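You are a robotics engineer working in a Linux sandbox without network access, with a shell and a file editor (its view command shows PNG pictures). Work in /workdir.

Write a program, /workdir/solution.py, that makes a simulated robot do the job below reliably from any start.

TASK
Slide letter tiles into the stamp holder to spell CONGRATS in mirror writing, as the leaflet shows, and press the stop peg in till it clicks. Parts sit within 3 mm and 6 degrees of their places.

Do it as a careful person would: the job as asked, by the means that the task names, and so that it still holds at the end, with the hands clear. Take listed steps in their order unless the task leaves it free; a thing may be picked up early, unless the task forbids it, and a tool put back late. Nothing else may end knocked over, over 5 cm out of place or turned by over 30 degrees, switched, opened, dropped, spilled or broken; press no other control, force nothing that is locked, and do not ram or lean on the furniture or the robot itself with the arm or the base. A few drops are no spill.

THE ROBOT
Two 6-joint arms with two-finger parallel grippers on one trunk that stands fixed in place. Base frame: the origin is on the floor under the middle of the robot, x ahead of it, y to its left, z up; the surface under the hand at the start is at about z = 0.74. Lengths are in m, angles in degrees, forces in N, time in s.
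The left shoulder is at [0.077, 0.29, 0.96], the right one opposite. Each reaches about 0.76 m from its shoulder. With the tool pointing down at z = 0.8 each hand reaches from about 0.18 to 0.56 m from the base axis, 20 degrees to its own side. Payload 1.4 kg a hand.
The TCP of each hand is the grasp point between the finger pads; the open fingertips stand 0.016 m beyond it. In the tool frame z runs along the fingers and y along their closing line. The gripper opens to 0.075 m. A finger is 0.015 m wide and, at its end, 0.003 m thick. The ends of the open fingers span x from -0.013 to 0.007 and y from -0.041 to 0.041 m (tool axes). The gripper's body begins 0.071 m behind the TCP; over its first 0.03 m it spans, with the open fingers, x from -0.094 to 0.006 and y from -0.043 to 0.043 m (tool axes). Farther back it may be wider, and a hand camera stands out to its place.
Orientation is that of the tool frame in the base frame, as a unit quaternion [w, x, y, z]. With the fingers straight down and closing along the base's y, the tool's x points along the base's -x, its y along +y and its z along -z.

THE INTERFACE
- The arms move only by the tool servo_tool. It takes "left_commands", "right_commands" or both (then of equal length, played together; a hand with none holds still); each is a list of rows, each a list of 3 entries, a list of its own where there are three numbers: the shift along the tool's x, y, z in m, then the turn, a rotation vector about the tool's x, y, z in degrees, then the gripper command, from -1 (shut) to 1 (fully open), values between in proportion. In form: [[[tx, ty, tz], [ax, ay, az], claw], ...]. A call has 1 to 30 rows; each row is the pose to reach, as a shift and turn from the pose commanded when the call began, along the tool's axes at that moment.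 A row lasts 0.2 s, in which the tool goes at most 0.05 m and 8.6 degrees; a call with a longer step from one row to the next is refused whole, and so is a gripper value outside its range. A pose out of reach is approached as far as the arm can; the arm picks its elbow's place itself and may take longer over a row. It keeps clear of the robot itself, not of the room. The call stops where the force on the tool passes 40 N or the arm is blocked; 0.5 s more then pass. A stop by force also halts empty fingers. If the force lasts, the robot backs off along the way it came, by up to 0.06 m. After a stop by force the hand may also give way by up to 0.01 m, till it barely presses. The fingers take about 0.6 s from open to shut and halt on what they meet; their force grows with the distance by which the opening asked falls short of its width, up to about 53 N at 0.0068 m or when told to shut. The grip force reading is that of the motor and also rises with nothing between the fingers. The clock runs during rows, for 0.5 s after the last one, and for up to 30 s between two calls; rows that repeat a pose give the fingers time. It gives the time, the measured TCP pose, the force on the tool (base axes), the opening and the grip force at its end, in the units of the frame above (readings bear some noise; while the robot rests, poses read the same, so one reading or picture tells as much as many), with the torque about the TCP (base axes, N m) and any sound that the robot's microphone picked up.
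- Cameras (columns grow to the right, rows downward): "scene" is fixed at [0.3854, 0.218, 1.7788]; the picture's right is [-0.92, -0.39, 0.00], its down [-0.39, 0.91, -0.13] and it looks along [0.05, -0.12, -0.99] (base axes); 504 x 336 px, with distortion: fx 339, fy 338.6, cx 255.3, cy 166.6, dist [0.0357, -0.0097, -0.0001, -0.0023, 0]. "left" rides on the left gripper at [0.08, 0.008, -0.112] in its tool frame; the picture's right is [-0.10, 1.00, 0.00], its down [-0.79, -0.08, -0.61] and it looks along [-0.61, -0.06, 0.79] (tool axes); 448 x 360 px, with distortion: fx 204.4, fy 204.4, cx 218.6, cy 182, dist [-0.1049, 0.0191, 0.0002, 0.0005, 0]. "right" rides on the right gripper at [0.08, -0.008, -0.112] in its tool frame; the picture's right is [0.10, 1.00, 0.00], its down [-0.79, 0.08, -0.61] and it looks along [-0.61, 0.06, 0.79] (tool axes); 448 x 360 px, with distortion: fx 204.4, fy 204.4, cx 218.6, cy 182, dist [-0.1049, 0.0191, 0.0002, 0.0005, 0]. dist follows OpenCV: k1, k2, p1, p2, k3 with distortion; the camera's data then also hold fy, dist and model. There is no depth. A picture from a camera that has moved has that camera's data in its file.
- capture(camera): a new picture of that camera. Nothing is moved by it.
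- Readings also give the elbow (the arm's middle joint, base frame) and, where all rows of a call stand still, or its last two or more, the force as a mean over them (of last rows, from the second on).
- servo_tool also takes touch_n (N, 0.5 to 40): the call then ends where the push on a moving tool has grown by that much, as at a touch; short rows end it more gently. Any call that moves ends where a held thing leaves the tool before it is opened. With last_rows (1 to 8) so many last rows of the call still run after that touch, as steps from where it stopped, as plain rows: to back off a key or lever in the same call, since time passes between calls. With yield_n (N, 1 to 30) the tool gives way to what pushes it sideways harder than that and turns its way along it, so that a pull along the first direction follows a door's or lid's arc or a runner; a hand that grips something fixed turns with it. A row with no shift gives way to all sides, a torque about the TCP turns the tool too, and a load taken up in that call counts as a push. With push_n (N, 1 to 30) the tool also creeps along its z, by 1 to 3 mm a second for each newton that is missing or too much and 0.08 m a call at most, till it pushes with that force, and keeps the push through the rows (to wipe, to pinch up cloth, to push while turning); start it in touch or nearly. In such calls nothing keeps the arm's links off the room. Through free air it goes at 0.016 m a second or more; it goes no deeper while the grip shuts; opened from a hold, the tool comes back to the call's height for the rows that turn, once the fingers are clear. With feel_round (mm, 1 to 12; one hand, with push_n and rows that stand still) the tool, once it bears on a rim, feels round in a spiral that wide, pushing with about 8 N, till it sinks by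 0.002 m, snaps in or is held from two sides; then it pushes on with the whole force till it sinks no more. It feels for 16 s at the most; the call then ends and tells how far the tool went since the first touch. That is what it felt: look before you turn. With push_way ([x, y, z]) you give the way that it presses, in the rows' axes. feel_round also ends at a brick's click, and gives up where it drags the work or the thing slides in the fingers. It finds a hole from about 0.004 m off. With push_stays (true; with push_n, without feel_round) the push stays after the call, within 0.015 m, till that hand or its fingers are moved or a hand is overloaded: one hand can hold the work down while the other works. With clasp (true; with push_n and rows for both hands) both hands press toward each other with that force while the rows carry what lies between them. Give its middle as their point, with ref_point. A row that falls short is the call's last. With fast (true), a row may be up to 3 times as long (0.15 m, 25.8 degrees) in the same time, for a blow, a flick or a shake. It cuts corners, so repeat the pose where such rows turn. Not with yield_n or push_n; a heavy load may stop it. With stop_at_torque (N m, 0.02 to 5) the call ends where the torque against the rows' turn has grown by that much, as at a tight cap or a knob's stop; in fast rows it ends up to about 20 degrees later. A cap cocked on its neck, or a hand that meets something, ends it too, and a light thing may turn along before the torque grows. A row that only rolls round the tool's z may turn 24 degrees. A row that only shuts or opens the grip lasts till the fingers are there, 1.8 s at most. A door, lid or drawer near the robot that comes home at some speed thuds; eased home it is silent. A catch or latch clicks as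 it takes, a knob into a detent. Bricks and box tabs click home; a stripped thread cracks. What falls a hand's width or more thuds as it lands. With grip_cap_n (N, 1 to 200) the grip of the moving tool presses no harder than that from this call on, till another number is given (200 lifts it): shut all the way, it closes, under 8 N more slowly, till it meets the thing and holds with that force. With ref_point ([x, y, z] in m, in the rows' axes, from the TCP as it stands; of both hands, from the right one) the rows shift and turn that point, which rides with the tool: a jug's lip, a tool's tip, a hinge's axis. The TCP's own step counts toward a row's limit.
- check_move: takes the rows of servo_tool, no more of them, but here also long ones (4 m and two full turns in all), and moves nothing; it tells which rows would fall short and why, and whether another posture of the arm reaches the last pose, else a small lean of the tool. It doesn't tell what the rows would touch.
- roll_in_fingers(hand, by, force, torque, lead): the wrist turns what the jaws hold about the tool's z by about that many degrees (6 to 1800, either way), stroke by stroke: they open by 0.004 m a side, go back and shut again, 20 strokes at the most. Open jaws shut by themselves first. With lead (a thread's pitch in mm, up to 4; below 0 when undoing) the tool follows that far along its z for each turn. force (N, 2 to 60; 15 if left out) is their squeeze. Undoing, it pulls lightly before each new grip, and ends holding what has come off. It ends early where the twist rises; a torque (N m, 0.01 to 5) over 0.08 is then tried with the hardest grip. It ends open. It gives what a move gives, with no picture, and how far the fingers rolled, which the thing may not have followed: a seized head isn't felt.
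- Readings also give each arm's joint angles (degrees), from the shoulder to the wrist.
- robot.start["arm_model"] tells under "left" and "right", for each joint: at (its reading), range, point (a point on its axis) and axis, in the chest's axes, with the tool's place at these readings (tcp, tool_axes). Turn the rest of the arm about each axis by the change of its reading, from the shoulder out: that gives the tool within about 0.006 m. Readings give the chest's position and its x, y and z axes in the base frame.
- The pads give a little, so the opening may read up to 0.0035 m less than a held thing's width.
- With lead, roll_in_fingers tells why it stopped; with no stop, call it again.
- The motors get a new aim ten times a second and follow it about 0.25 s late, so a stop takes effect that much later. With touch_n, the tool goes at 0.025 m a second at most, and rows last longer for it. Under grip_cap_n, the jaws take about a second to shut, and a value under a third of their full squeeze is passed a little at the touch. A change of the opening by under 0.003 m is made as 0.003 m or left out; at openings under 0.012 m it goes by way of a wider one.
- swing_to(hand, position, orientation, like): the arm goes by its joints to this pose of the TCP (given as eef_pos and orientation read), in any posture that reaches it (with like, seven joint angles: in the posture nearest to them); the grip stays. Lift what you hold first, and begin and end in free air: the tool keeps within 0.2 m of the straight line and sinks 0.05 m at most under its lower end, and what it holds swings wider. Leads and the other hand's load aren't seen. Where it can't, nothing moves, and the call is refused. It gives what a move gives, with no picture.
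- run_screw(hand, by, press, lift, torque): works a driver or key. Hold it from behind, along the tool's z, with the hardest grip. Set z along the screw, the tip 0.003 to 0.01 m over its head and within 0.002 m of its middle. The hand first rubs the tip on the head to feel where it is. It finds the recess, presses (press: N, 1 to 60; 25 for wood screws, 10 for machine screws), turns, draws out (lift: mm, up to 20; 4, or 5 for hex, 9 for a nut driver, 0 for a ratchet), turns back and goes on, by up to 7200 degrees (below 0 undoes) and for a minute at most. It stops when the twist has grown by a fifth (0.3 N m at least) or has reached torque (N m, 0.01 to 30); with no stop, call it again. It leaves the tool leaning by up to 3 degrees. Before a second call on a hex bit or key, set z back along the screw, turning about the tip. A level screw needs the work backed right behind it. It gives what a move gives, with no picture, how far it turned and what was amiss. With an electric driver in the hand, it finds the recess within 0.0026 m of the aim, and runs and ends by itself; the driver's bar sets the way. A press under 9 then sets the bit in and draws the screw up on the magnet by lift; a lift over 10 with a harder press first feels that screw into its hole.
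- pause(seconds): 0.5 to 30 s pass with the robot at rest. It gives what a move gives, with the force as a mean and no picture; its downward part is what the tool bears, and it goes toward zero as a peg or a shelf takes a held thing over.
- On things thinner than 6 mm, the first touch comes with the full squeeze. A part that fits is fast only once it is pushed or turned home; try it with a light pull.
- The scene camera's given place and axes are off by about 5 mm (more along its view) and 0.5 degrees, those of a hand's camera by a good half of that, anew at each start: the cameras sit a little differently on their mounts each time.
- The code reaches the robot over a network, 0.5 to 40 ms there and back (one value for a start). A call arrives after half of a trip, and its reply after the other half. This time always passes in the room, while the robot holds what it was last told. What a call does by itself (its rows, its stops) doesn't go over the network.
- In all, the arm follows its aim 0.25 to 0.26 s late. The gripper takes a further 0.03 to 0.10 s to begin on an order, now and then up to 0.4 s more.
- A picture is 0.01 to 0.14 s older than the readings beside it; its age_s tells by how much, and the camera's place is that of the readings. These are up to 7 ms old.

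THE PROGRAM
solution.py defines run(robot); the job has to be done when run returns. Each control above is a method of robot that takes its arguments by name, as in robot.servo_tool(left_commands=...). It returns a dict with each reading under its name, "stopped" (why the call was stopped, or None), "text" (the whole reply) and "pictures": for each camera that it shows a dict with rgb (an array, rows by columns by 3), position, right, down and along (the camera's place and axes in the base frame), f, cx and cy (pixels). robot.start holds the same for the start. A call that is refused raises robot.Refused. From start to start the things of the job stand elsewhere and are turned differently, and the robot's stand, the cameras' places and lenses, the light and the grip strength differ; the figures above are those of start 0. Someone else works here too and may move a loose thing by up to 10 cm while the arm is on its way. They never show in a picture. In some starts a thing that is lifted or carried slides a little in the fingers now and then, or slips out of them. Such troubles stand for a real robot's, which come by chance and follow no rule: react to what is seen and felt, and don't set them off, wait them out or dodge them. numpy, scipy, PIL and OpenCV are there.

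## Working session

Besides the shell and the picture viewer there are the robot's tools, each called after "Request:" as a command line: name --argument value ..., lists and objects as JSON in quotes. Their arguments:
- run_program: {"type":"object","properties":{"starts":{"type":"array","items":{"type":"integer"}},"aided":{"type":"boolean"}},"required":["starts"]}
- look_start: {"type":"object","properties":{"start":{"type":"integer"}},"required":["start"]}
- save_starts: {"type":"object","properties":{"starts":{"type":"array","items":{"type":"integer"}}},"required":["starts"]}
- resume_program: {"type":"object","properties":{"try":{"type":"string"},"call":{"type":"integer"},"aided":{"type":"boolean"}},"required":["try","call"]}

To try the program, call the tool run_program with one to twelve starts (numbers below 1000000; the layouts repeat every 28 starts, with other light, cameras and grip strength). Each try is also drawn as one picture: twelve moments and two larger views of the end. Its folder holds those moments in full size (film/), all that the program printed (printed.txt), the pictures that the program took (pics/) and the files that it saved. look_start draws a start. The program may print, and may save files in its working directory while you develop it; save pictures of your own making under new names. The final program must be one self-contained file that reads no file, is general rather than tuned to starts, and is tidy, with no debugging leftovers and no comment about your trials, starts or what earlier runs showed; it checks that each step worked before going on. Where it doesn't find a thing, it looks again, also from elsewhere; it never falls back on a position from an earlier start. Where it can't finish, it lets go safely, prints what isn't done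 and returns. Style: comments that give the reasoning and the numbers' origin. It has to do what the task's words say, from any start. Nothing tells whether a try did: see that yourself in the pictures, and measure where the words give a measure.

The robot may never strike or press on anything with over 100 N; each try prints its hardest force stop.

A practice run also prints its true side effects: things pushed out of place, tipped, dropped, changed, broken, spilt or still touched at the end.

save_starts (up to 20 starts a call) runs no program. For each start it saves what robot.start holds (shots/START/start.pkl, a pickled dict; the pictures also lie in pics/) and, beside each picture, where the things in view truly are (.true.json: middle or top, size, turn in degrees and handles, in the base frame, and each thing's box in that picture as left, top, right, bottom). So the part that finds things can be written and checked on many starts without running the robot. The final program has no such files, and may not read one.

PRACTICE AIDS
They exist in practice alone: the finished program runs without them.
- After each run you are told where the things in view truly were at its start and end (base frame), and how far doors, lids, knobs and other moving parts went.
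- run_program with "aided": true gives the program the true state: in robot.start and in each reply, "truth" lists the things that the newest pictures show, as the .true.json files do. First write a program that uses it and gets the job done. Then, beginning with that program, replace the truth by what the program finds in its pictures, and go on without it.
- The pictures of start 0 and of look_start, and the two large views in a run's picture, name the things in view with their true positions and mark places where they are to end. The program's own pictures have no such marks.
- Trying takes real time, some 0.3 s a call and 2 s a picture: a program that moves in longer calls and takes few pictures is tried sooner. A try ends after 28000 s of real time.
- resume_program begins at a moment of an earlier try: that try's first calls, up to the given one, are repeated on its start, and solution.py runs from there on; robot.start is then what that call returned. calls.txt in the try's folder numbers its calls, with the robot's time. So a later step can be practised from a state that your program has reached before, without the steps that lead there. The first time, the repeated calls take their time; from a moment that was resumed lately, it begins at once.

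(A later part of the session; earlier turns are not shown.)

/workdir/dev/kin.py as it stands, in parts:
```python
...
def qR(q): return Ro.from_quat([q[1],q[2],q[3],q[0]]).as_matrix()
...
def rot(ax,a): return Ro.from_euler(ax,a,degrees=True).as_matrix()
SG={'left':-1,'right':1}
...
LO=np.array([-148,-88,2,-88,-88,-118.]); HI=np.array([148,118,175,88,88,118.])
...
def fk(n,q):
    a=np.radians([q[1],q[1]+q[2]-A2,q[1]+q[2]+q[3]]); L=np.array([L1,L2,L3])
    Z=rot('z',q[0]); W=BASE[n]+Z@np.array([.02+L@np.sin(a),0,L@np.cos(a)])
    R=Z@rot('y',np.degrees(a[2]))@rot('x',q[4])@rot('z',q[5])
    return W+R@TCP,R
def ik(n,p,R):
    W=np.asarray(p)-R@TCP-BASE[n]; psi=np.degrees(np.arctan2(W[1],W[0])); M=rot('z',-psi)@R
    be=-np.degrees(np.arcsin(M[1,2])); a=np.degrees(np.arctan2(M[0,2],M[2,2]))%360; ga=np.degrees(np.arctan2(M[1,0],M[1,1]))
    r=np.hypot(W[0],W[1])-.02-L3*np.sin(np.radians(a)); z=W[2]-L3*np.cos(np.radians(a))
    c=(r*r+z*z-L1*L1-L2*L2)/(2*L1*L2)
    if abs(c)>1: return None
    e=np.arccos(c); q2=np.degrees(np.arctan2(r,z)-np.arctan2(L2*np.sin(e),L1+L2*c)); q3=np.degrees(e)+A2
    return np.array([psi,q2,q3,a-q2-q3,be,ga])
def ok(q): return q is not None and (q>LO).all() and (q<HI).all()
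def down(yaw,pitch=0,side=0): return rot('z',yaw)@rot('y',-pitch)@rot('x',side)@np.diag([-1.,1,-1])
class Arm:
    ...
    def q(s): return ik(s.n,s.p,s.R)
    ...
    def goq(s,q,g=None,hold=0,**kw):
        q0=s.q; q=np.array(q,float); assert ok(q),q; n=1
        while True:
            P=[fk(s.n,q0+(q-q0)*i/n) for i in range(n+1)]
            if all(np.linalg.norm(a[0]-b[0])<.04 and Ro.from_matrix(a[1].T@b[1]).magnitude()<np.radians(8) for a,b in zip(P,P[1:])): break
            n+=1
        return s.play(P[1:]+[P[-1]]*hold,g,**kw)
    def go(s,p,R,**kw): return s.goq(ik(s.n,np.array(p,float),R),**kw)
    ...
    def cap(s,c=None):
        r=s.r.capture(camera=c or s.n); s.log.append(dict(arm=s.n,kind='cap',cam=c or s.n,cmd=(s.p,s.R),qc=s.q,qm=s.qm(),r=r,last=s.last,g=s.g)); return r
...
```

View /workdir/dev/m.png

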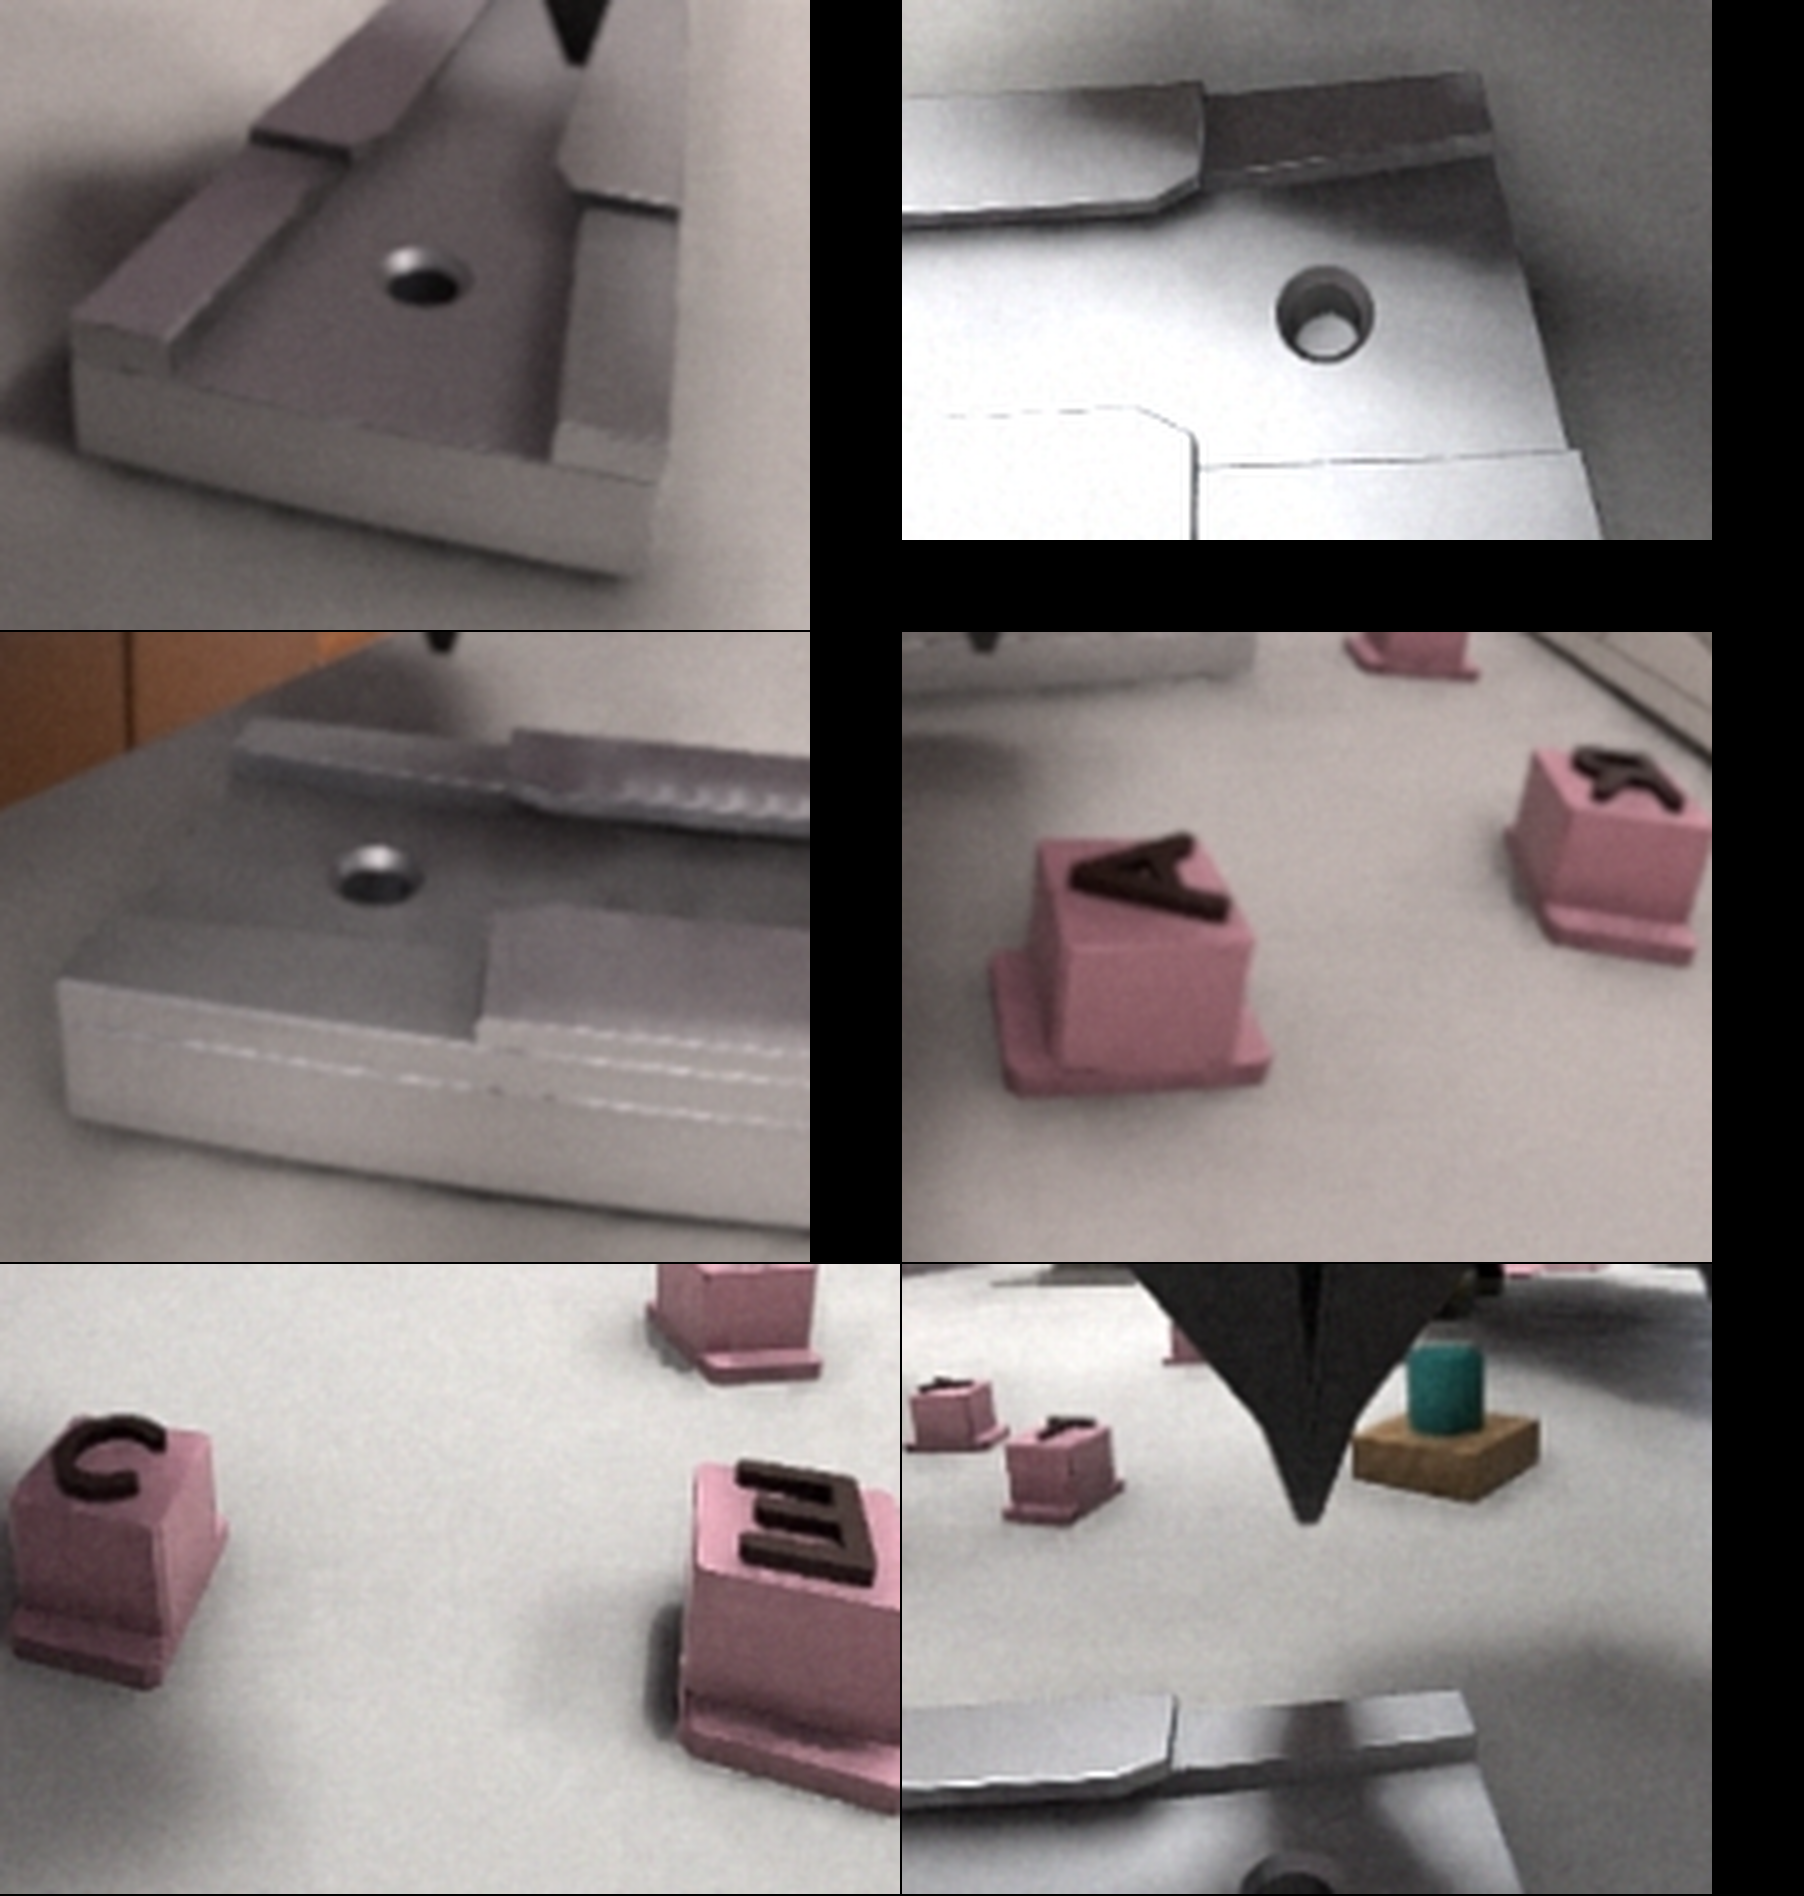

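```bash
cd /workdir; cat > solution.py <<'E'
import sys,pickle,json; sys.path.insert(0,'/workdir/dev')
from kin import *
np.set_printoptions(suppress=True,precision=2,linewidth=200)
def run(robot):
    log=[]; arms={n:Arm(robot,n,log) for n in SG}
    rng=np.random.default_rng(int(robot.start['left_eef_pos'][0]*1e4))
    T={t['name']:t for t in robot.start['truth']}
    tiles=np.array([t['centre'] for n,t in T.items() if 'tile' in n]); mid=tiles.mean(0)
    for n,A in arms.items(): A.go([0.25,-SG[n]*.42,0.98],down(-SG[n]*20),g=-1)
    arms['left'].cap('scene')
    for n,A in arms.items():
        A.go([0.3,-SG[n]*.15,0.95],down(0),g=-1)
        k=0
        while k<24:
            p=mid+[rng.uniform(-.12,.1),rng.uniform(-.12,.15),0]; p[2]=rng.uniform(.83,.95)
            R=down(rng.uniform(-150,150),rng.uniform(-15,45),rng.uniform(-12,12)); q=ik(n,p,R)
            if not ok(q) or (q<LO+4).any() or (q>HI-4).any() or q[2]<25: continue
            c=p+R@[.08,0,-.112]; L=(tiles-c)@R; z=L@[-.61,0,.79]; u=L[:,1]/z; v=L@[-.79,0,-.61]/z
            if ((z>0)&(abs(u)<1)&(v>-.8)&(v<.3)&((v<0)|(abs(u)>.3))).sum()<5: continue
            path=[fk(n,A.q+(q-A.q)*t) for t in np.linspace(0,1,12)]
            if min(min(a[2],(a+b@[.1,0,-.112])[2]-.02) for a,b in path)<.815: continue
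            A.goq(q,hold=3); A.cap(); k+=1
            if k%8==0:
                # small moves back and forth show any play between the motors and the hand
                for s in (1,-1):
                    d=np.array([1.5,3,-3,3,3,3])*s
                    A.goq(q+d); A.goq(q,hold=3); A.cap()
        A.go([0.3,-SG[n]*.15,0.95],down(0),g=1); A.cap()
        A.go([0.25,-SG[n]*.42,0.98],down(-SG[n]*20))
    pickle.dump(log,open('log.pkl','wb'))
E
python3 - <<'E'
import pickle
for s in range(0,32,4):
    d=pickle.load(open(f'/workdir/shots/{s}/start.pkl','rb'))
    print([(p['f'],p['cx'],p['cy'],list(map(float,p['dist']))) for c,p in d['pictures'].items() if c!='scene'])
E
```

```text
[(204.4, 218.6, 182.0, [-0.1049, 0.0191, 0.0002, 0.0005, 0.0]), (204.4, 218.6, 182.0, [-0.1049, 0.0191, 0.0002, 0.0005, 0.0])]
[(204.4, 218.6, 182.0, [-0.1049, 0.0191, 0.0002, 0.0005, 0.0]), (204.4, 218.6, 182.0, [-0.1049, 0.0191, 0.0002, 0.0005, 0.0])]
[(204.4, 218.6, 182.0, [-0.1049, 0.0191, 0.0002, 0.0005, 0.0]), (204.4, 218.6, 182.0, [-0.1049, 0.0191, 0.0002, 0.0005, 0.0])]
[(204.4, 218.6, 182.0, [-0.1049, 0.0191, 0.0002, 0.0005, 0.0]), (204.4, 218.6, 182.0, [-0.1049, 0.0191, 0.0002, 0.0005, 0.0])]
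[(204.4, 218.6, 182.0, [-0.1049, 0.0191, 0.0002, 0.0005, 0.0]), (204.4, 218.6, 182.0, [-0.1049, 0.0191, 0.0002, 0.0005, 0.0])]
[(204.4, 218.6, 182.0, [-0.1049, 0.0191, 0.0002, 0.0005, 0.0]), (204.4, 218.6, 182.0, [-0.1049, 0.0191, 0.0002, 0.0005, 0.0])]
[(204.4, 218.6, 182.0, [-0.1049, 0.0191, 0.0002, 0.0005, 0.0]), (204.4, 218.6, 182.0, [-0.1049, 0.0191, 0.0002, 0.0005, 0.0])]
[(204.4, 218.6, 182.0, [-0.1049, 0.0191, 0.0002, 0.0005, 0.0]), (204.4, 218.6, 182.0, [-0.1049, 0.0191, 0.0002, 0.0005, 0.0])]
```

Request:
run_program --starts '[0,5,24,27]' --aided true

```text
start 0: the program ran to its end; ended at 197 s after 143 calls; force stops 0; side effects: none; picture: runs/007_start0/film.png
truly, at the start (base frame, m): stamp holder middle [0.432, 0.091, 0.751], turned 32.0 degrees; letter s tile middle [0.624, 0.032, 0.752], turned -102.0 degrees; letter t tile middle [0.496, -0.103, 0.752], turned -137.0 degrees; letter a tile middle [0.438, -0.083, 0.752], turned -20.0 degrees; letter r tile middle [0.571, 0.216, 0.752], turned -128.0 degrees; letter g tile middle [0.471, -0.026, 0.752], turned 163.0 degrees; letter n tile middle [0.303, -0.156, 0.752], turned 180.0 degrees; letter o tile middle [0.692, 0.064, 0.752], turned 55.0 degrees; letter c tile middle [0.553, -0.087, 0.752], turned -36.0 degrees; teal stop peg middle [0.283, -0.232, 0.761], turned 175.0 degrees; red velvet bar middle [0.152, -0.4, 0.753], turned -126.0 degrees; letter e tile middle [0.552, 0.078, 0.752], turned -144.0 degrees; peg block middle [0.283, -0.232, 0.747], turned -95.0 degrees; letter y tile middle [0.368, -0.205, 0.752], turned -119.0 degrees; pink box inner wall middle [-0.02, -0.501, 0.741], turned to -0.0 degrees (shut 90.0, open 0.0); pink box left front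 ear middle [0.015, -0.617, 0.741], turned to -0.0 degrees (shut 90.0, open 0.0)
truly, at the end (base frame, m): stamp holder middle [0.432, 0.091, 0.751], turned 32.0 degrees; letter s tile middle [0.624, 0.032, 0.752], turned -102.0 degrees; letter t tile middle [0.496, -0.103, 0.752], turned -137.0 degrees; letter a tile middle [0.438, -0.083, 0.752], turned -20.0 degrees; letter r tile middle [0.571, 0.216, 0.752], turned -128.0 degrees; letter g tile middle [0.554, 0.019, 0.752], turned -153.0 degrees; letter n tile middle [0.303, -0.156, 0.752], turned 180.0 degrees; letter o tile middle [0.692, 0.064, 0.752], turned 55.0 degrees; letter c tile middle [0.553, -0.087, 0.752], turned -36.0 degrees; teal stop peg middle [0.283, -0.232, 0.761], turned 175.0 degrees; red velvet bar middle [0.152, -0.4, 0.753], turned -126.0 degrees; peg block middle [0.283, -0.232, 0.747], turned -95.0 degrees; letter y tile middle [0.368, -0.205, 0.752], turned -119.0 degrees; pink box inner wall middle [-0.02, -0.501, 0.741], turned to -0.0 degrees (shut 90.0, open 0.0); pink box left front ear middle [0.015, -0.617, 0.741], turned to -0.0 degrees (shut 90.0, open 0.0); pink box wall top middle [-0.04, -0.521, 0.741], turned to -0.0 degrees (shut 90.0, open 0.0)
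truly, parts that move: pink box inner wall turns from 90 (shut) to 0 (open) degrees: -0 at the start, -0 to -0 on the way, -0 at the end; pink box left front ear turns from 90 (shut) to 0 (open) degrees: -0 at the start, -0 to -0 on the way, -0 at the end; pink box front wall turns from 90 (shut) to 0 (open) degrees: -0 at the start, -0 to -0 on the way, -0 at the end; pink box wall top turns from 90 (shut) to 0 (open) degrees: -0 at the start, -0 to -0 on the way, -0 at the end

start 5: the program ran to its end; ended at 200 s after 143 calls; force stops 0; side effects: none; picture: runs/007_start5/film.png
truly, at the start (base frame, m): stamp holder middle [0.525, 0.104, 0.751], turned -132.0 degrees; letter s tile middle [0.666, 0.038, 0.752], turned -162.0 degrees; letter t tile middle [0.495, -0.081, 0.752], turned -121.0 degrees; letter a tile middle [0.404, -0.052, 0.752], turned 9.0 degrees; letter r tile middle [0.289, -0.045, 0.752], turned 159.0 degrees; letter g tile middle [0.338, -0.16, 0.752], turned 20.0 degrees; letter n tile middle [0.581, -0.107, 0.752], turned -173.0 degrees; letter o tile middle [0.608, -0.025, 0.752], turned -88.0 degrees; letter c tile middle [0.369, -0.113, 0.752], turned 65.0 degrees; teal stop peg middle [0.247, -0.174, 0.761], turned 125.0 degrees; letter y tile middle [0.438, -0.205, 0.752], turned -119.0 degrees; peg block middle [0.247, -0.174, 0.747], turned -145.0 degrees; lemon bar middle [0.159, -0.336, 0.753], turned -139.0 degrees; red velvet bar middle [0.223, -0.4, 0.753], turned -126.0 degrees; letter e tile middle [0.622, 0.078, 0.752], turned -144.0 degrees; blondie middle [0.156, -0.46, 0.753], turned -143.0 degrees
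truly, at the end (base frame, m): stamp holder middle [0.525, 0.104, 0.751], turned -132.0 degrees; letter s tile middle [0.666, 0.038, 0.752], turned -162.0 degrees; letter t tile middle [0.495, -0.081, 0.752], turned -121.0 degrees; letter a tile middle [0.404, -0.052, 0.752], turned 9.0 degrees; letter r tile middle [0.289, -0.045, 0.752], turned 159.0 degrees; letter g tile middle [0.338, -0.16, 0.752], turned 20.0 degrees; letter n tile middle [0.581, -0.107, 0.752], turned -173.0 degrees; letter o tile middle [0.608, -0.025, 0.752], turned -88.0 degrees; letter c tile middle [0.369, -0.113, 0.752], turned 65.0 degrees; teal stop peg middle [0.247, -0.174, 0.761], turned 125.0 degrees; red velvet bar middle [0.223, -0.4, 0.753], turned -126.0 degrees; blondie middle [0.156, -0.46, 0.753], turned -143.0 degrees; lemon bar middle [0.159, -0.336, 0.753], turned -139.0 degrees; pink box inner wall middle [0.05, -0.501, 0.741], turned to -0.0 degrees (shut 90.0, open 0.0); peg block middle [0.247, -0.174, 0.747], turned -145.0 degrees; pink box left front ear middle [0.086, -0.617, 0.741], turned to -0.0 degrees (shut 90.0, open 0.0)
truly, parts that move: pink box inner wall turns from 90 (shut) to 0 (open) degrees: -0 at the start, -0 to -0 on the way, -0 at the end; pink box wall top turns from 90 (shut) to 0 (open) degrees: -0 at the start, -0 to -0 on the way, -0 at the end; pink box left front ear turns from 90 (shut) to 0 (open) degrees: -0 at the start, -0 to -0 on the way, -0 at the end

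start 24: the program ran to its end; ended at 185 s after 143 calls; force stops 0; side effects: none; picture: runs/007_start24/film.png
truly, at the start (base frame, m): stamp holder middle [0.484, 0.058, 0.751], turned -145.0 degrees; letter s tile middle [0.677, 0.167, 0.752], turned -124.0 degrees; letter t tile middle [0.435, 0.142, 0.752], turned -178.0 degrees; letter a tile middle [0.326, 0.051, 0.752], turned -8.0 degrees; letter r tile middle [0.537, 0.229, 0.752], turned 74.0 degrees; letter g tile middle [0.539, -0.035, 0.752], turned 88.0 degrees; letter n tile middle [0.625, 0.045, 0.752], turned -161.0 degrees; letter o tile middle [0.501, -0.079, 0.752], turned -173.0 degrees; letter c tile middle [0.34, -0.02, 0.752], turned 137.0 degrees; teal stop peg middle [0.411, -0.191, 0.761], turned 153.0 degrees; red velvet bar middle [0.223, -0.329, 0.753], turned -126.0 degrees; blondie middle [0.156, -0.389, 0.753], turned -143.0 degrees; lemon bar middle [0.159, -0.265, 0.753], turned -139.0 degrees; peg block middle [0.411, -0.191, 0.747], turned -117.0 degrees; letter e tile middle [0.622, 0.148, 0.752], turned -144.0 degrees; letter y tile middle [0.438, -0.134, 0.752], turned -119.0 degrees
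truly, at the end (base frame, m): stamp holder middle [0.484, 0.058, 0.751], turned -145.0 degrees; letter s tile middle [0.677, 0.167, 0.752], turned -124.0 degrees; letter t tile middle [0.435, 0.142, 0.752], turned -178.0 degrees; letter a tile middle [0.326, 0.051, 0.752], turned -8.0 degrees; letter r tile middle [0.537, 0.229, 0.752], turned 74.0 degrees; letter g tile middle [0.539, -0.035, 0.752], turned 88.0 degrees; letter n tile middle [0.625, 0.045, 0.752], turned -161.0 degrees; letter o tile middle [0.501, -0.079, 0.752], turned -173.0 degrees; letter c tile middle [0.34, -0.02, 0.752], turned 137.0 degrees; teal stop peg middle [0.411, -0.191, 0.761], turned 153.0 degrees; red velvet bar middle [0.223, -0.329, 0.753], turned -126.0 degrees; blondie middle [0.156, -0.389, 0.753], turned -143.0 degrees; lemon bar middle [0.159, -0.265, 0.753], turned -139.0 degrees; pink box inner wall middle [0.05, -0.43, 0.741], turned to -0.0 degrees (shut 90.0, open 0.0); pink box left front ear middle [0.086, -0.546, 0.741], turned to -0.0 degrees (shut 90.0, open 0.0); peg block middle [0.411, -0.191, 0.747], turned -117.0 degrees
truly, parts that move: pink box inner wall turns from 90 (shut) to 0 (open) degrees: -0 at the start, -0 to -0 on the way, -0 at the end; pink box front wall turns from 90 (shut) to 0 (open) degrees: -0 at the start, -0 to -0 on the way, -0 at the end; pink box left front ear turns from 90 (shut) to 0 (open) degrees: -0 at the start, -0 to -0 on the way, -0 at the end

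start 27: the program ran to its end; ended at 188 s after 143 calls; force stops 0; side effects: none; picture: runs/007_start27/film.png
truly, at the start (base frame, m): stamp holder middle [0.462, 0.102, 0.751], turned -136.0 degrees; letter s tile middle [0.663, 0.1, 0.752], turned -120.0 degrees; letter t tile middle [0.309, 0.009, 0.752], turned 180.0 degrees; letter a tile middle [0.479, 0.223, 0.752], turned 174.0 degrees; letter r tile middle [0.576, 0.196, 0.752], turned -171.0 degrees; letter g tile middle [0.472, -0.006, 0.752], turned 147.0 degrees; letter n tile middle [0.35, -0.187, 0.752], turned 3.0 degrees; letter o tile middle [0.515, 0.033, 0.752], turned 102.0 degrees; letter c tile middle [0.602, 0.06, 0.752], turned 124.0 degrees; teal stop peg middle [0.384, -0.089, 0.761], turned 126.0 degrees; peg block middle [0.384, -0.089, 0.747], turned -144.0 degrees; letter y tile middle [0.438, -0.134, 0.752], turned -119.0 degrees; lemon bar middle [0.159, -0.265, 0.753], turned -139.0 degrees; red velvet bar middle [0.223, -0.329, 0.753], turned -126.0 degrees; blondie middle [0.156, -0.389, 0.753], turned -143.0 degrees; letter e tile middle [0.622, 0.148, 0.752], turned -144.0 degrees
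truly, at the end (base frame, m): stamp holder middle [0.462, 0.102, 0.751], turned -136.0 degrees; letter s tile middle [0.663, 0.1, 0.752], turned -120.0 degrees; letter t tile middle [0.309, 0.009, 0.752], turned 180.0 degrees; letter a tile middle [0.479, 0.223, 0.752], turned 174.0 degrees; letter r tile middle [0.576, 0.196, 0.752], turned -171.0 degrees; letter g tile middle [0.472, -0.006, 0.752], turned 147.0 degrees; letter n tile middle [0.35, -0.187, 0.752], turned 3.0 degrees; letter o tile middle [0.515, 0.033, 0.752], turned 102.0 degrees; letter c tile middle [0.602, 0.06, 0.752], turned 124.0 degrees; teal stop peg middle [0.384, -0.089, 0.761], turned 126.0 degrees; red velvet bar middle [0.223, -0.329, 0.753], turned -126.0 degrees; blondie middle [0.156, -0.389, 0.753], turned -143.0 degrees; lemon bar middle [0.159, -0.265, 0.753], turned -139.0 degrees; pink box inner wall middle [0.05, -0.43, 0.741], turned to -0.0 degrees (shut 90.0, open 0.0); pink box left front ear middle [0.086, -0.546, 0.741], turned to -0.0 degrees (shut 90.0, open 0.0); pink box left side middle [0.006, -0.626, 0.741], turned to 0.0 degrees (shut 90.0, open 0.0)
truly, parts that move: pink box left front ear turns from 90 (shut) to 0 (open) degrees: -0 at the start, -0 to -0 on the way, -0 at the end; pink box left side turns from 90 (shut) to 0 (open) degrees: 0 at the start, 0 to 0 on the way, 0 at the end; pink box inner wall turns from 90 (shut) to 0 (open) degrees: -0 at the start, -0 to -0 on the way, -0 at the end
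```

```bash
cd /workdir; cat > dev/vis.py <<'E'
import numpy as np, cv2
from scipy.spatial.transform import Rotation as Ro
from scipy import ndimage
from kin import *
def pose(p=(0,0,0),R=None):
    T=np.eye(4); T[:3,3]=p
    if R is not None: T[:3,:3]=R
    return T
def inv(T): return pose(-T[:3,:3].T@T[:3,3],T[:3,:3].T)
def app(T,P): return np.asarray(P)@T[:3,:3].T+T[:3,3]
def small(x): return pose(x[:3],Ro.from_rotvec(x[3:6]).as_matrix())
def logp(T): return np.r_[T[:3,3],Ro.from_matrix(T[:3,:3]).as_rotvec()]
class View:
    def __init__(s,pic):
        s.rgb=pic['rgb']; R=np.array([pic['right'],pic['down'],pic['along']]).T; U,_,V=np.linalg.svd(R)
        s.T=pose(pic['position'],U@V); s.f=np.array([pic['f'],pic['fy']]); s.c=np.array([pic['cx'],pic['cy']]); s.d=np.array(pic['dist'],float)
        im=s.rgb.astype(np.float32); s.h,s.w=im.shape[:2]
        L=im.mean(2); m=(L>np.percentile(L,50))&(L<240)&(im.max(2)-im.min(2)<.25*L)
        g=np.median(im[m]/L[m][:,None],axis=0); s.im=im=im/g.astype(np.float32)
        s.lum=im.mean(2); s.red=im[...,0]-im[...,1]
    def px(s,P):
        z=np.maximum(P[...,2:],1e-3); x=P[...,:2]/z; r=np.minimum((x*x).sum(-1,keepdims=True),3.5); k1,k2,p1,p2,k3=s.d
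        xy=x[...,:1]*x[...,1:]
        return (x*(1+r*(k1+r*(k2+r*k3)))+2*xy*[p1,p2]+(r+2*x*x)*[p2,p1])*s.f+s.c
    def ray(s,uv):
        uv=np.asarray(uv,float); K=np.array([[s.f[0],0,s.c[0]],[0,s.f[1],s.c[1]],[0,0,1]])
        x=cv2.undistortPointsIter(uv.reshape(-1,1,2),K,s.d,None,None,(3,20,1e-7)).reshape(uv.shape)
        return np.concatenate([x,np.ones_like(x[...,:1])],-1)
def samp(im,uv): 
    return ndimage.map_coordinates(im,[uv[...,1],uv[...,0]],order=1,mode='nearest')
def hit(o,D,boxes):
    "distance along each ray to the first box (inf if none)"
    B=np.asarray(boxes); t=(B[None]-o)/(D[:,None,None,:]+1e-12)
    a=t.min(2).max(2); b=t.max(2).min(2)
    return np.where((a<b)&(a>0),a,np.inf).min(1)
def segs(lines,step):
    P=[];T=[]
    for a,b in lines:
        a=np.array(a,float);b=np.array(b,float); n=max(1,int(round(np.linalg.norm(b-a)/step)))
        for i in range(n): P.append(a+(b-a)*(i+.5)/n); T.append((b-a)/n)
    return np.array(P),np.array(T)
def box_lines(B):
    out=[]
    for ax in range(3):
        u,v=[k for k in range(3) if k!=ax]
        for i in (0,1):
            for j in (0,1):
                a=np.zeros(3); a[u]=B[i][u]; a[v]=B[j][v]; b=a.copy(); a[ax]=B[0][ax]; b[ax]=B[1][ax]; out.append((a,b))
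    return out
def blobs(v,thr=.2):
    ratio=cv2.GaussianBlur(v.red,(0,0),.8)/(cv2.GaussianBlur(v.lum,(0,0),.8)+8)
    bl=cv2.GaussianBlur(v.im[...,2]-v.im[...,1],(0,0),.8)
    m=((ratio>thr)&(bl>0)).astype(np.uint8); m=cv2.morphologyEx(m,cv2.MORPH_CLOSE,np.ones((3,3)))
    m=ndimage.binary_fill_holes(m).astype(np.uint8)
    n,lab,st,c=cv2.connectedComponentsWithStats(m)
    k=[i for i in range(1,n) if 30<st[i,4]<8000]
    return c[k],st[k,4],m
E
cat > dev/cal1.py <<'E'
import sys,pickle; sys.path.insert(0,'/workdir/dev')
from vis import *
np.set_printoptions(suppress=True,precision=2,linewidth=200)
def tile_boxes(a=.011,b=.0115,h=.0215,f=.003,w=.016): return np.array([[[-a,-b,0],[a,b,h]],[[-a,-w,0],[a,w,f]]])
def gmask(v):
    return None
def sil(v,Tco,boxes,rng_px,step=.005):
    "silhouette points: model point, image normal (outward), measured image position"
    P,Tn=segs(sum([box_lines(b) for b in boxes],[]),step)
    Pc=app(Tco,P); uv=v.px(Pc); t=v.px(app(Tco,P+Tn*.5))-v.px(app(Tco,P-Tn*.5)); L=np.linalg.norm(t,axis=1); t/=L[:,None]+1e-9; n=t[:,::-1]*[1,-1]
    I=inv(Tco); o=I[:3,3]
    h=[np.isfinite(hit(o,v.ray(uv+s*n*.3)@I[:3,:3].T,boxes)) for s in (1,-1)]
    k=(h[0]!=h[1])&(L>1.2)&(uv>4).all(1)&(uv<[v.w-5,v.h-5]).all(1)
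    n=n*np.where(h[0],-1,1)[:,None]; P,uv,t,n,L=P[k],uv[k],t[k],n[k],L[k]
    d=np.arange(-rng_px-2,rng_px+2.01,.25); a=np.array([-.3,0,.3])
    g=uv[:,None,None]+n[:,None,None]*d[None,:,None,None]+(t*L[:,None])[:,None,None]*a[None,None,:,None]
    pr=samp(v.red,g).mean(2); lu=samp(v.lum,g).mean(2)
    de=-ndimage.gaussian_filter1d(pr,2.5,axis=1,order=1)*4; de[:,:8]=0; de[:,-8:]=0
    j=np.clip(de.argmax(1),9,len(d)-10); i=np.arange(len(j)); y0,y1,y2=de[i,j-1],de[i,j],de[i,j+1]
    off=d[j]+.25*np.clip((y0-y2)/(2*(y0-2*y1+y2)-1e-9),-1,1)
    good=(y1>4)&(pr[i,j+8]<.45*pr[i,j-8])&(lu[i,j+8]>.6*lu[i,j-8])
    return P[good],n[good],(uv+n*off[:,None])[good]
def tiles_of(e): return {t['name'][7]:pose([*t['centre'][:2],.74],rot('z',t['yaw'])) for t in e if 'tile' in t['name']}
def fitview(v,TT,boxes):
    c,ar,m=blobs(v); C=np.array([app(T,[0,0,.012]) for T in TT.values()])
    if len(c)<3: return None
    B=v.ray(c); B/=np.linalg.norm(B,axis=1)[:,None]; Cc=app(inv(v.T),C); Cn=Cc/np.linalg.norm(Cc,axis=1)[:,None]
    best=None
    for i in range(len(B)):
        for j in range(len(Cn)):
            if B[i]@Cn[j]<np.cos(.17): continue
            R=Ro.from_rotvec(np.cross(Cn[j],B[i])).as_matrix(); D=np.linalg.norm((Cn@R.T)[:,None]-B[None],axis=2)
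            sc=np.maximum(0,1-D.min(1)/.08).sum()
            if best is None or sc>best[0]: best=(sc,D)
    if best is None: return None
    D=best[1]; k=D.min(1)<.08
    if k.sum()<4: return None
    from scipy.optimize import least_squares
    r=least_squares(lambda x:np.r_[(v.px(app(small(x),Cc[k]))-c[D.argmin(1)[k]]).ravel(),x[:3]/.01,x[3:]/.06],np.zeros(6),loss='soft_l1')
    Tcw=small(r.x)@inv(v.T)
    for rp in (4,3,2,1.5,1.5):
        obs=[(l,*sil(v,Tcw@T,boxes,rp)) for l,T in TT.items() if app(Tcw@T,[0,0,0])[2]>.05]; obs=[o for o in obs if len(o[1])>=8]
        if len(obs)<4: return None
        P=np.vstack([app(Tcw@TT[o[0]],o[1]) for o in obs]); n=np.vstack([o[2] for o in obs]); u=np.vstack([o[3] for o in obs])
        r=least_squares(lambda x:((v.px(app(small(x),P))-u)*n).sum(1),np.zeros(6),loss='cauchy',f_scale=rp/3); Tcw=small(r.x)@Tcw
    return Tcw,obs,np.median(np.abs(r.fun))
if __name__=='__main__':
    out={}
    for run in sys.argv[1:]:
        log=pickle.load(open(f'/workdir/runs/{run}/log.pkl','rb')); res=[]; TT={}
        for i,e in enumerate(log):
            if e['kind']!='cap': continue
            TT={**TT,**tiles_of(e['r']['truth'])}
            if e['cam']=='scene': continue
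            v=View(e['r']['pictures'][e['cam']]); f=fitview(v,TT,tile_boxes())
            if f is None: continue
            Tt=pose(e['last'][e['arm']+'_eef_pos'],qR(e['last'][e['arm']+'_orientation'])); M=inv(Tt)@v.T
            E=logp(inv(Tt)@inv(f[0])@inv(M))
            if run==sys.argv[1]: print(i,e['arm'],len(f[1]),round(f[2],2),E[:3]*1000,np.degrees(E[3:]),e['qm'].round(0))
            res.append(dict(i=i,arm=e['arm'],Tcw=f[0],obs=f[1],err=f[2],TT=TT,Tt=Tt,M=M,qm=e['qm'],qc=e['qc'],pic=e['r']['pictures'][e['cam']],j=e['last'][e['arm']+'_joint angles']))
        pickle.dump(res,open(f'/workdir/dev/fit_{run}.pkl','wb')); print(run,len(res))
E
time python3 dev/cal1.py 007_start24 007_start0 007_start5 007_start27 006_start8 004_start8
```

```text
5 left 6 0.32 [-1.63  7.68  1.1 ] [1.43 2.42 1.92] [ -14.   37.   78.   66.    2. -113.]
7 left 8 0.33 [-10.49   3.76   5.61] [-2.35 -2.27  0.7 ] [-27.  56.  50.  79. -11.  81.]
9 left 6 0.28 [-9.95  6.32  3.5 ] [-2.72 -0.73  2.12] [-28.  42.  70.  65.  20. 101.]
11 left 6 0.4 [-3.46  1.03  1.77] [ 1.46 -0.43  0.94] [-31.  44.  74.  37. -24. -37.]
13 left 5 0.19 [-0.34  4.2   0.94] [1.88 1.03 1.56] [-14.  39.  64.  68.  -6. -81.]
15 left 6 0.41 [-4.76  0.07 -0.74] [ 1.38 -1.08  1.2 ] [-23.  41.  71.  40. -11. -26.]
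17 left 6 0.37 [-1.53  2.84 -2.83] [3.04 0.23 1.48] [-39.  40.  82.  27. -28. -43.]
19 left 6 0.41 [-2.9  -0.07  1.56] [ 2.36 -1.6   1.92] [-36.  63.  29.  69.  -3. -28.]
22 left 6 0.49 [-1.88  2.8   3.45] [ 2.39 -1.36  1.86] [-36.  65.  29.  71.  -1. -26.]
25 left 6 0.42 [-0.33  0.99  2.73] [ 2.32 -1.48  1.94] [-36.  65.  27.  70.  -3. -28.]
27 left 8 0.26 [-10.16   1.39   5.46] [-0.55 -3.22  1.74] [-22.  28.  88.  68.   5.  43.]
29 left 6 0.28 [-0.26  9.4  -0.23] [1.64 2.22 2.31] [ -11.   15.  101.   57.    8. -112.]
31 left 9 0.31 [-7.72  2.57  1.9 ] [-1.18 -2.85  2.15] [-18.  47.  55.  69.  20.  48.]
33 left 8 0.33 [-0.82 -0.28  3.89] [ 2.28 -0.36  1.53] [-40.  45.  55.  69.  -9. -41.]
35 left 7 0.41 [0.97 2.43 1.14] [1.63 0.87 1.7 ] [-31.  33.  92.  50.  -3. -76.]
37 left 8 0.34 [ 0.39 -1.38  2.86] [2.77 0.57 1.29] [-31.  39.  66.  81.  -6. -61.]
39 left 10 0.48 [-7.57 -1.45  1.24] [ 0.94 -2.05  2.21] [-28.  23. 101.  30.   8.   7.]
41 left 8 0.29 [-12.61   1.97   2.56] [-1.39 -2.88  1.45] [-26.  19. 106.  45.  -6.  66.]
44 left 8 0.29 [-10.23   2.05   3.22] [-1.59 -2.72  1.28] [-26.  19. 106.  47.  -6.  68.]
47 left 8 0.31 [-11.74   1.86   2.01] [-1.55 -2.8   1.35] [-26.  16. 108.  45.  -8.  66.]
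49 left 8 0.39 [-6.67 -1.38  1.84] [ 1.06 -2.49  1.69] [-25.  24. 100.  48.  -6.   9.]
51 left 7 0.28 [0.65 3.6  1.36] [1.52 1.05 0.61] [-47.  39.  84.  46. -42. -64.]
53 left 9 0.39 [-8.35 -1.81  5.61] [ 0.97 -2.64  1.11] [-30.  53.  56.  75.  -9.  11.]
55 left 8 0.4 [-7.98 -0.59  2.57] [ 0.59 -1.99  2.08] [-22.  46.  56.  65.   9.  16.]
57 left 8 0.27 [-11.72   0.02   0.54] [-0.83 -2.63  3.31] [-10.   7. 110.  41.  38.  52.]
59 left 7 0.3 [-4.09  0.02  3.61] [ 2.7  -0.57  1.59] [-29.  40.  71.  72.   2. -40.]
61 left 6 0.38 [-5.22 -2.5  -5.55] [ 1.29 -1.18  1.65] [-13.  18. 110.  16.  -3. -20.]
63 left 10 0.36 [-10.89   3.47  -1.64] [-1.95 -2.23  3.27] [-3. 52. 64. 47. 42. 79.]
66 left 10 0.37 [-8.25  4.37 -2.68] [-2.05 -2.27  3.19] [-2. 55. 63. 49. 44. 81.]
69 left 10 0.36 [-11.08   3.49  -1.07] [-1.95 -2.26  3.31] [-3. 52. 64. 47. 42. 79.]
71 left 8 0.23 [-6.04 -2.8   3.94] [ 3.19 -1.51  3.59] [-27.  12.  98.  69.   2. -25.]
75 right 7 0.37 [ 1.43 -5.16 -5.5 ] [ 3.52 -0.49 -0.46] [39. 48. 67. 53.  2. 21.]
77 right 8 0.31 [ 3.15 -4.13 -4.26] [ 3.39 -0.48 -0.52] [31. 43. 75. 39.  2. 18.]
79 right 8 0.41 [ 5.27 -5.08 -3.99] [ 3.16  1.83 -0.51] [ 39.  39.  88.  20.  -4. -13.]
81 right 9 0.39 [ 4.53 -1.59 -4.46] [ 2.85  2.39 -0.63] [ 37.  35.  86.  30. -10. -22.]
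83 right 7 0.35 [ 4.17 -1.61 -3.26] [ 1.77 -3.52 -0.73] [27. 50. 57. 66. -3. 71.]
85 right 7 0.31 [ 6.11 -5.58 -3.53] [2.83 2.12 0.18] [ 28.  27.  89.  29. -24. -17.]
87 right 8 0.37 [ 4.36 -0.15 -1.51] [1.03 3.76 0.05] [ 23.  60.  32.  73. -39. -58.]
89 right 6 0.37 [ 2.54 -2.03 -6.21] [ 3.89 -0.09 -0.97] [49. 59. 35. 72. 15. 15.]
92 right 5 0.36 [ 2.67 -0.57 -6.87] [ 3.85 -0.44 -1.07] [49. 59. 34. 72. 17. 16.]
95 right 7 0.28 [ 1.82 -3.66 -6.84] [ 3.73 -0.39 -0.81] [49. 55. 37. 70. 15. 15.]
97 right 8 0.21 [ 2.77 -2.   -7.26] [ 2.53  3.12 -0.81] [ 45.  50.  54.  71.   5. -41.]
99 right 8 0.3 [ 1.9  -3.48 -4.52] [ 3.64 -0.27 -0.91] [34. 38. 84. 45.  1. 18.]
101 right 7 0.36 [ 6.7  -3.01 -4.53] [1.1  3.97 0.04] [ 37.  44.  70.  41. -27. -55.]
103 right 7 0.37 [ 5.74 -1.87 -2.82] [ 1.69  3.35 -0.01] [ 28.  51.  58.  43. -28. -48.]
105 right 7 0.19 [ 3.58 -3.31 -6.44] [ 3.09  1.15 -0.52] [ 31.  56.  33.  75.  -0. -11.]
107 right 7 0.28 [ 2.58 -4.19 -6.82] [ 3.8   1.78 -0.58] [ 43.  51.  67.  62.   7. -14.]
109 right 10 0.25 [ 4.   -1.36 -7.04] [ 0.97  4.   -0.6 ] [ 39.  29.  85.  56.  -8. -64.]
111 right 6 0.2 [  4.53   0.34 -10.49] [ 3.4  -1.49 -1.3 ] [37. 25. 97. 23. 22. 33.]
114 right 6 0.2 [  3.86  -0.21 -10.16] [ 3.34 -1.78 -1.06] [37. 26. 97. 23. 24. 35.]
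117 right 6 0.23 [ 1.93 -2.67 -9.38] [ 3.37 -1.67 -0.88] [36. 22. 99. 21. 22. 33.]
119 right 7 0.19 [ 3.07 -0.27 -6.5 ] [ 3.8  -0.07 -0.7 ] [36. 57. 33. 72.  2. 10.]
121 right 8 0.31 [ 5.1  -0.55 -4.28] [ 1.91  3.16 -0.29] [ 27.  30.  87.  39. -21. -41.]
123 right 9 0.36 [ 6.05 -4.81 -5.61] [ 2.57  2.98 -0.39] [ 34.  33.  87.  40. -24. -34.]
125 right 7 0.42 [ 1.94 -3.82 -7.25] [ 3.29 -1.17 -1.24] [47. 34. 84. 26. 25. 29.]
127 right 5 0.22 [ 5.34 -3.46 -7.25] [ 2.62  1.56 -0.91] [ 46.  48.  57.  47.  -3. -15.]
129 right 9 0.25 [ 1.77 -1.29 -8.2 ] [ 0.43  3.73 -0.72] [ 42.  35.  82.  54.   8. -77.]
131 right 8 0.31 [ 5.28 -1.66 -4.49] [ 2.57  2.58 -0.72] [ 39.  29.  85.  38. -13. -27.]
133 right 8 0.42 [-3.1  -3.47 -4.86] [ 1.11 -3.66 -0.93] [47. 37. 86. 48. 29. 70.]
136 right 8 0.44 [-0.92 -2.28 -5.17] [ 1.01 -3.91 -1.24] [48. 40. 86. 50. 32. 71.]
139 right 8 0.52 [-3.01 -3.72 -4.56] [ 1.22 -3.7  -0.96] [47. 37. 88. 48. 29. 70.]
141 right 7 0.22 [-2.14 -4.27 -5.96] [ 3.69 -1.99 -0.2 ] [28. 12. 98. 69.  1. 29.]
007_start24 62
007_start0 62
007_start5 62
007_start27 62
006_start8 24Traceback (most recent call last):
  File "/workdir/dev/cal1.py", line 52, in <module>
    if e['kind']!='cap': continue
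       ~^^^^^^^^
KeyError: 'kind'

real	0m37.966s
user	0m36.852s
sys	0m0.550s
```

```bash
cd /workdir; cat > dev/cal2.py <<'E'
import sys,pickle; sys.path.insert(0,'/workdir/dev')
from vis import *; from cal1 import tile_boxes
np.set_printoptions(suppress=True,precision=2,linewidth=200)
# linear bundle: per-view pose, per-tile xy/yaw, dimensions and a blur offset per camera
def jac(f,n,e=1e-6):
    r0=f(np.zeros(n)); return r0,np.array([(f(np.eye(n)[i]*e)-r0)/e for i in range(n)]).T
D0=np.array([.011,.0115,.0215,.003,.016])
for run in sys.argv[1:]:
  res=pickle.load(open(f'dev/fit_{run}.pkl','rb')); H=np.zeros((39,39)); g=np.zeros(39); L='stargnocey'
  for e in res:
    v=View(e['pic']); P=np.vstack([o[1] for o in e['obs']]); n=np.vstack([o[2] for o in e['obs']]); u=np.vstack([o[3] for o in e['obs']]); li=np.concatenate([[L.index(o[0])]*len(o[1]) for o in e['obs']])
    TT=np.array([e['TT'][L[i]] for i in li])
    def f(x):
        a,b,h,fl,w=D0+x[6:11]; Q=P.copy(); body=np.abs(P[:,1])<.01151; isf=P[:,2]<.00301
        Q[:,0]*=a/D0[0]; Q[:,1]*=np.where(isf&~body,w/D0[4],b/D0[1]); Q[:,2]*=np.where(isf,fl/D0[3],h/D0[2])
        t=x[15:].reshape(10,3)[li]; Q=Q+np.c_[-Q[:,1]*t[:,2],Q[:,0]*t[:,2],0*t[:,0]]
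        W=np.einsum('nij,nj->ni',TT[:,:3,:3],Q)+TT[:,:3,3]+np.c_[t[:,:2],0*t[:,0]]
        pp=v.px(app(small(x[:6])@e['Tcw'],W)); pp=(pp-v.c)*(1+x[13])+v.c
        return ((pp-u)*n).sum(1)+x[11+(e['arm']=='left')]
    r,J=jac(f,45); w=1/(1+(r/.6)**2)/.5**2; A=J.T@(J*w[:,None]); b=J.T@(w*r)
    K=np.linalg.solve(A[:6,:6],A[:6,6:]); H+=A[6:,6:]-A[6:,:6]@K; g+=b[6:]-K.T@b[:6]
  H+=np.diag(1/np.r_[[.003]*5,1,1,.02,1,[.0003,.0003,.005]*10]**2); x=-np.linalg.solve(H,g)
  print(run,(D0+x[:5])*1000,x[5:7],x[7].round(4),np.abs(x[9:].reshape(10,3)).max(0)*[1000,1000,57])
E
python3 dev/cal2.py 007_start24 007_start0 007_start5 007_start27 006_start8
cat > dev/glyph.py <<'E'
import sys,pickle; sys.path.insert(0,'/workdir/dev')
from vis import *
from scipy.optimize import least_squares
acc={}
g=(np.arange(240)-119.5)*.000125; X,Y=np.meshgrid(g,-g); P=np.stack([X,Y,X*0+.0225],-1)
for run in ('007_start24','007_start0','007_start5','007_start27','006_start8'):
  for e in pickle.load(open(f'dev/fit_{run}.pkl','rb')):
    v=View(e['pic'])
    for l,Pm,n,u in e['obs']:
        T=e['Tcw']@e['TT'][l]; o=inv(T)[:3,3]; d=np.linalg.norm(o)
        if o[2]/d<.88 or d>.27 or len(Pm)<16: continue
        r=least_squares(lambda x:((v.px(app(T@small([x[0],x[1],0,0,0,x[2]]),Pm))-u)*n).sum(1),np.zeros(3),loss='cauchy',f_scale=.5); T=T@small([r.x[0],r.x[1],0,0,0,r.x[2]])
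        uv=v.px(app(T,P))
        if uv.min()<0 or uv[...,1].max()>359 or uv[...,0].max()>447: continue
        im=ndimage.map_coordinates(v.im[...,0],[uv[...,1],uv[...,0]],order=3); im/=np.percentile(im[40:200,40:200],85)
        acc.setdefault(l,[]).append((im,1/d**4))
G={l:sum(a*w for a,w in v)/sum(w for a,w in v) for l,v in acc.items()}; print({l:len(v) for l,v in acc.items()})
pickle.dump(G,open('dev/glyph.pkl','wb'))
ims=[]
for l in 'stargnocey':
    im=cv2.cvtColor(cv2.resize(np.clip(G.get(l,X*0)*220,0,255).astype(np.uint8),None,fx=1.5,fy=1.5),cv2.COLOR_GRAY2BGR)
    for k in range(-10,11,2):
        for j in range(-10,11,2): cv2.circle(im,(180+k*12,180+j*12),1,(0,0,255) if k and j else (0,255,0),-1)
    ims.append(im)
cv2.imwrite('dev/m.png',np.vstack([np.hstack(ims[:5]),np.hstack(ims[5:])]))
E
python3 dev/glyph.py
```

```text
007_start24 [10.72 10.94 20.58  3.32 15.8 ] [0.02 0.02] 0.0006 [0.47 0.42 0.28]
007_start0 [10.66 10.84 20.37  3.22 15.67] [0.04 0.06] -0.0014 [0.7  0.5  0.37]
007_start5 [10.73 10.87 20.46  3.23 15.71] [0.03 0.04] -0.0001 [0.36 0.3  0.17]
007_start27 [10.73 10.91 20.34  3.17 15.76] [ 0.01 -0.03] -0.0001 [0.49 0.31 0.21]
006_start8 [10.8  10.95 20.77  3.58 15.73] [-0.17 -0.1 ] 0.0013 [0.25 0.26 0.23]
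{'t': 16, 'r': 2, 'e': 1, 'a': 15, 'c': 10, 'y': 6, 'g': 8, 's': 1, 'n': 3}
```

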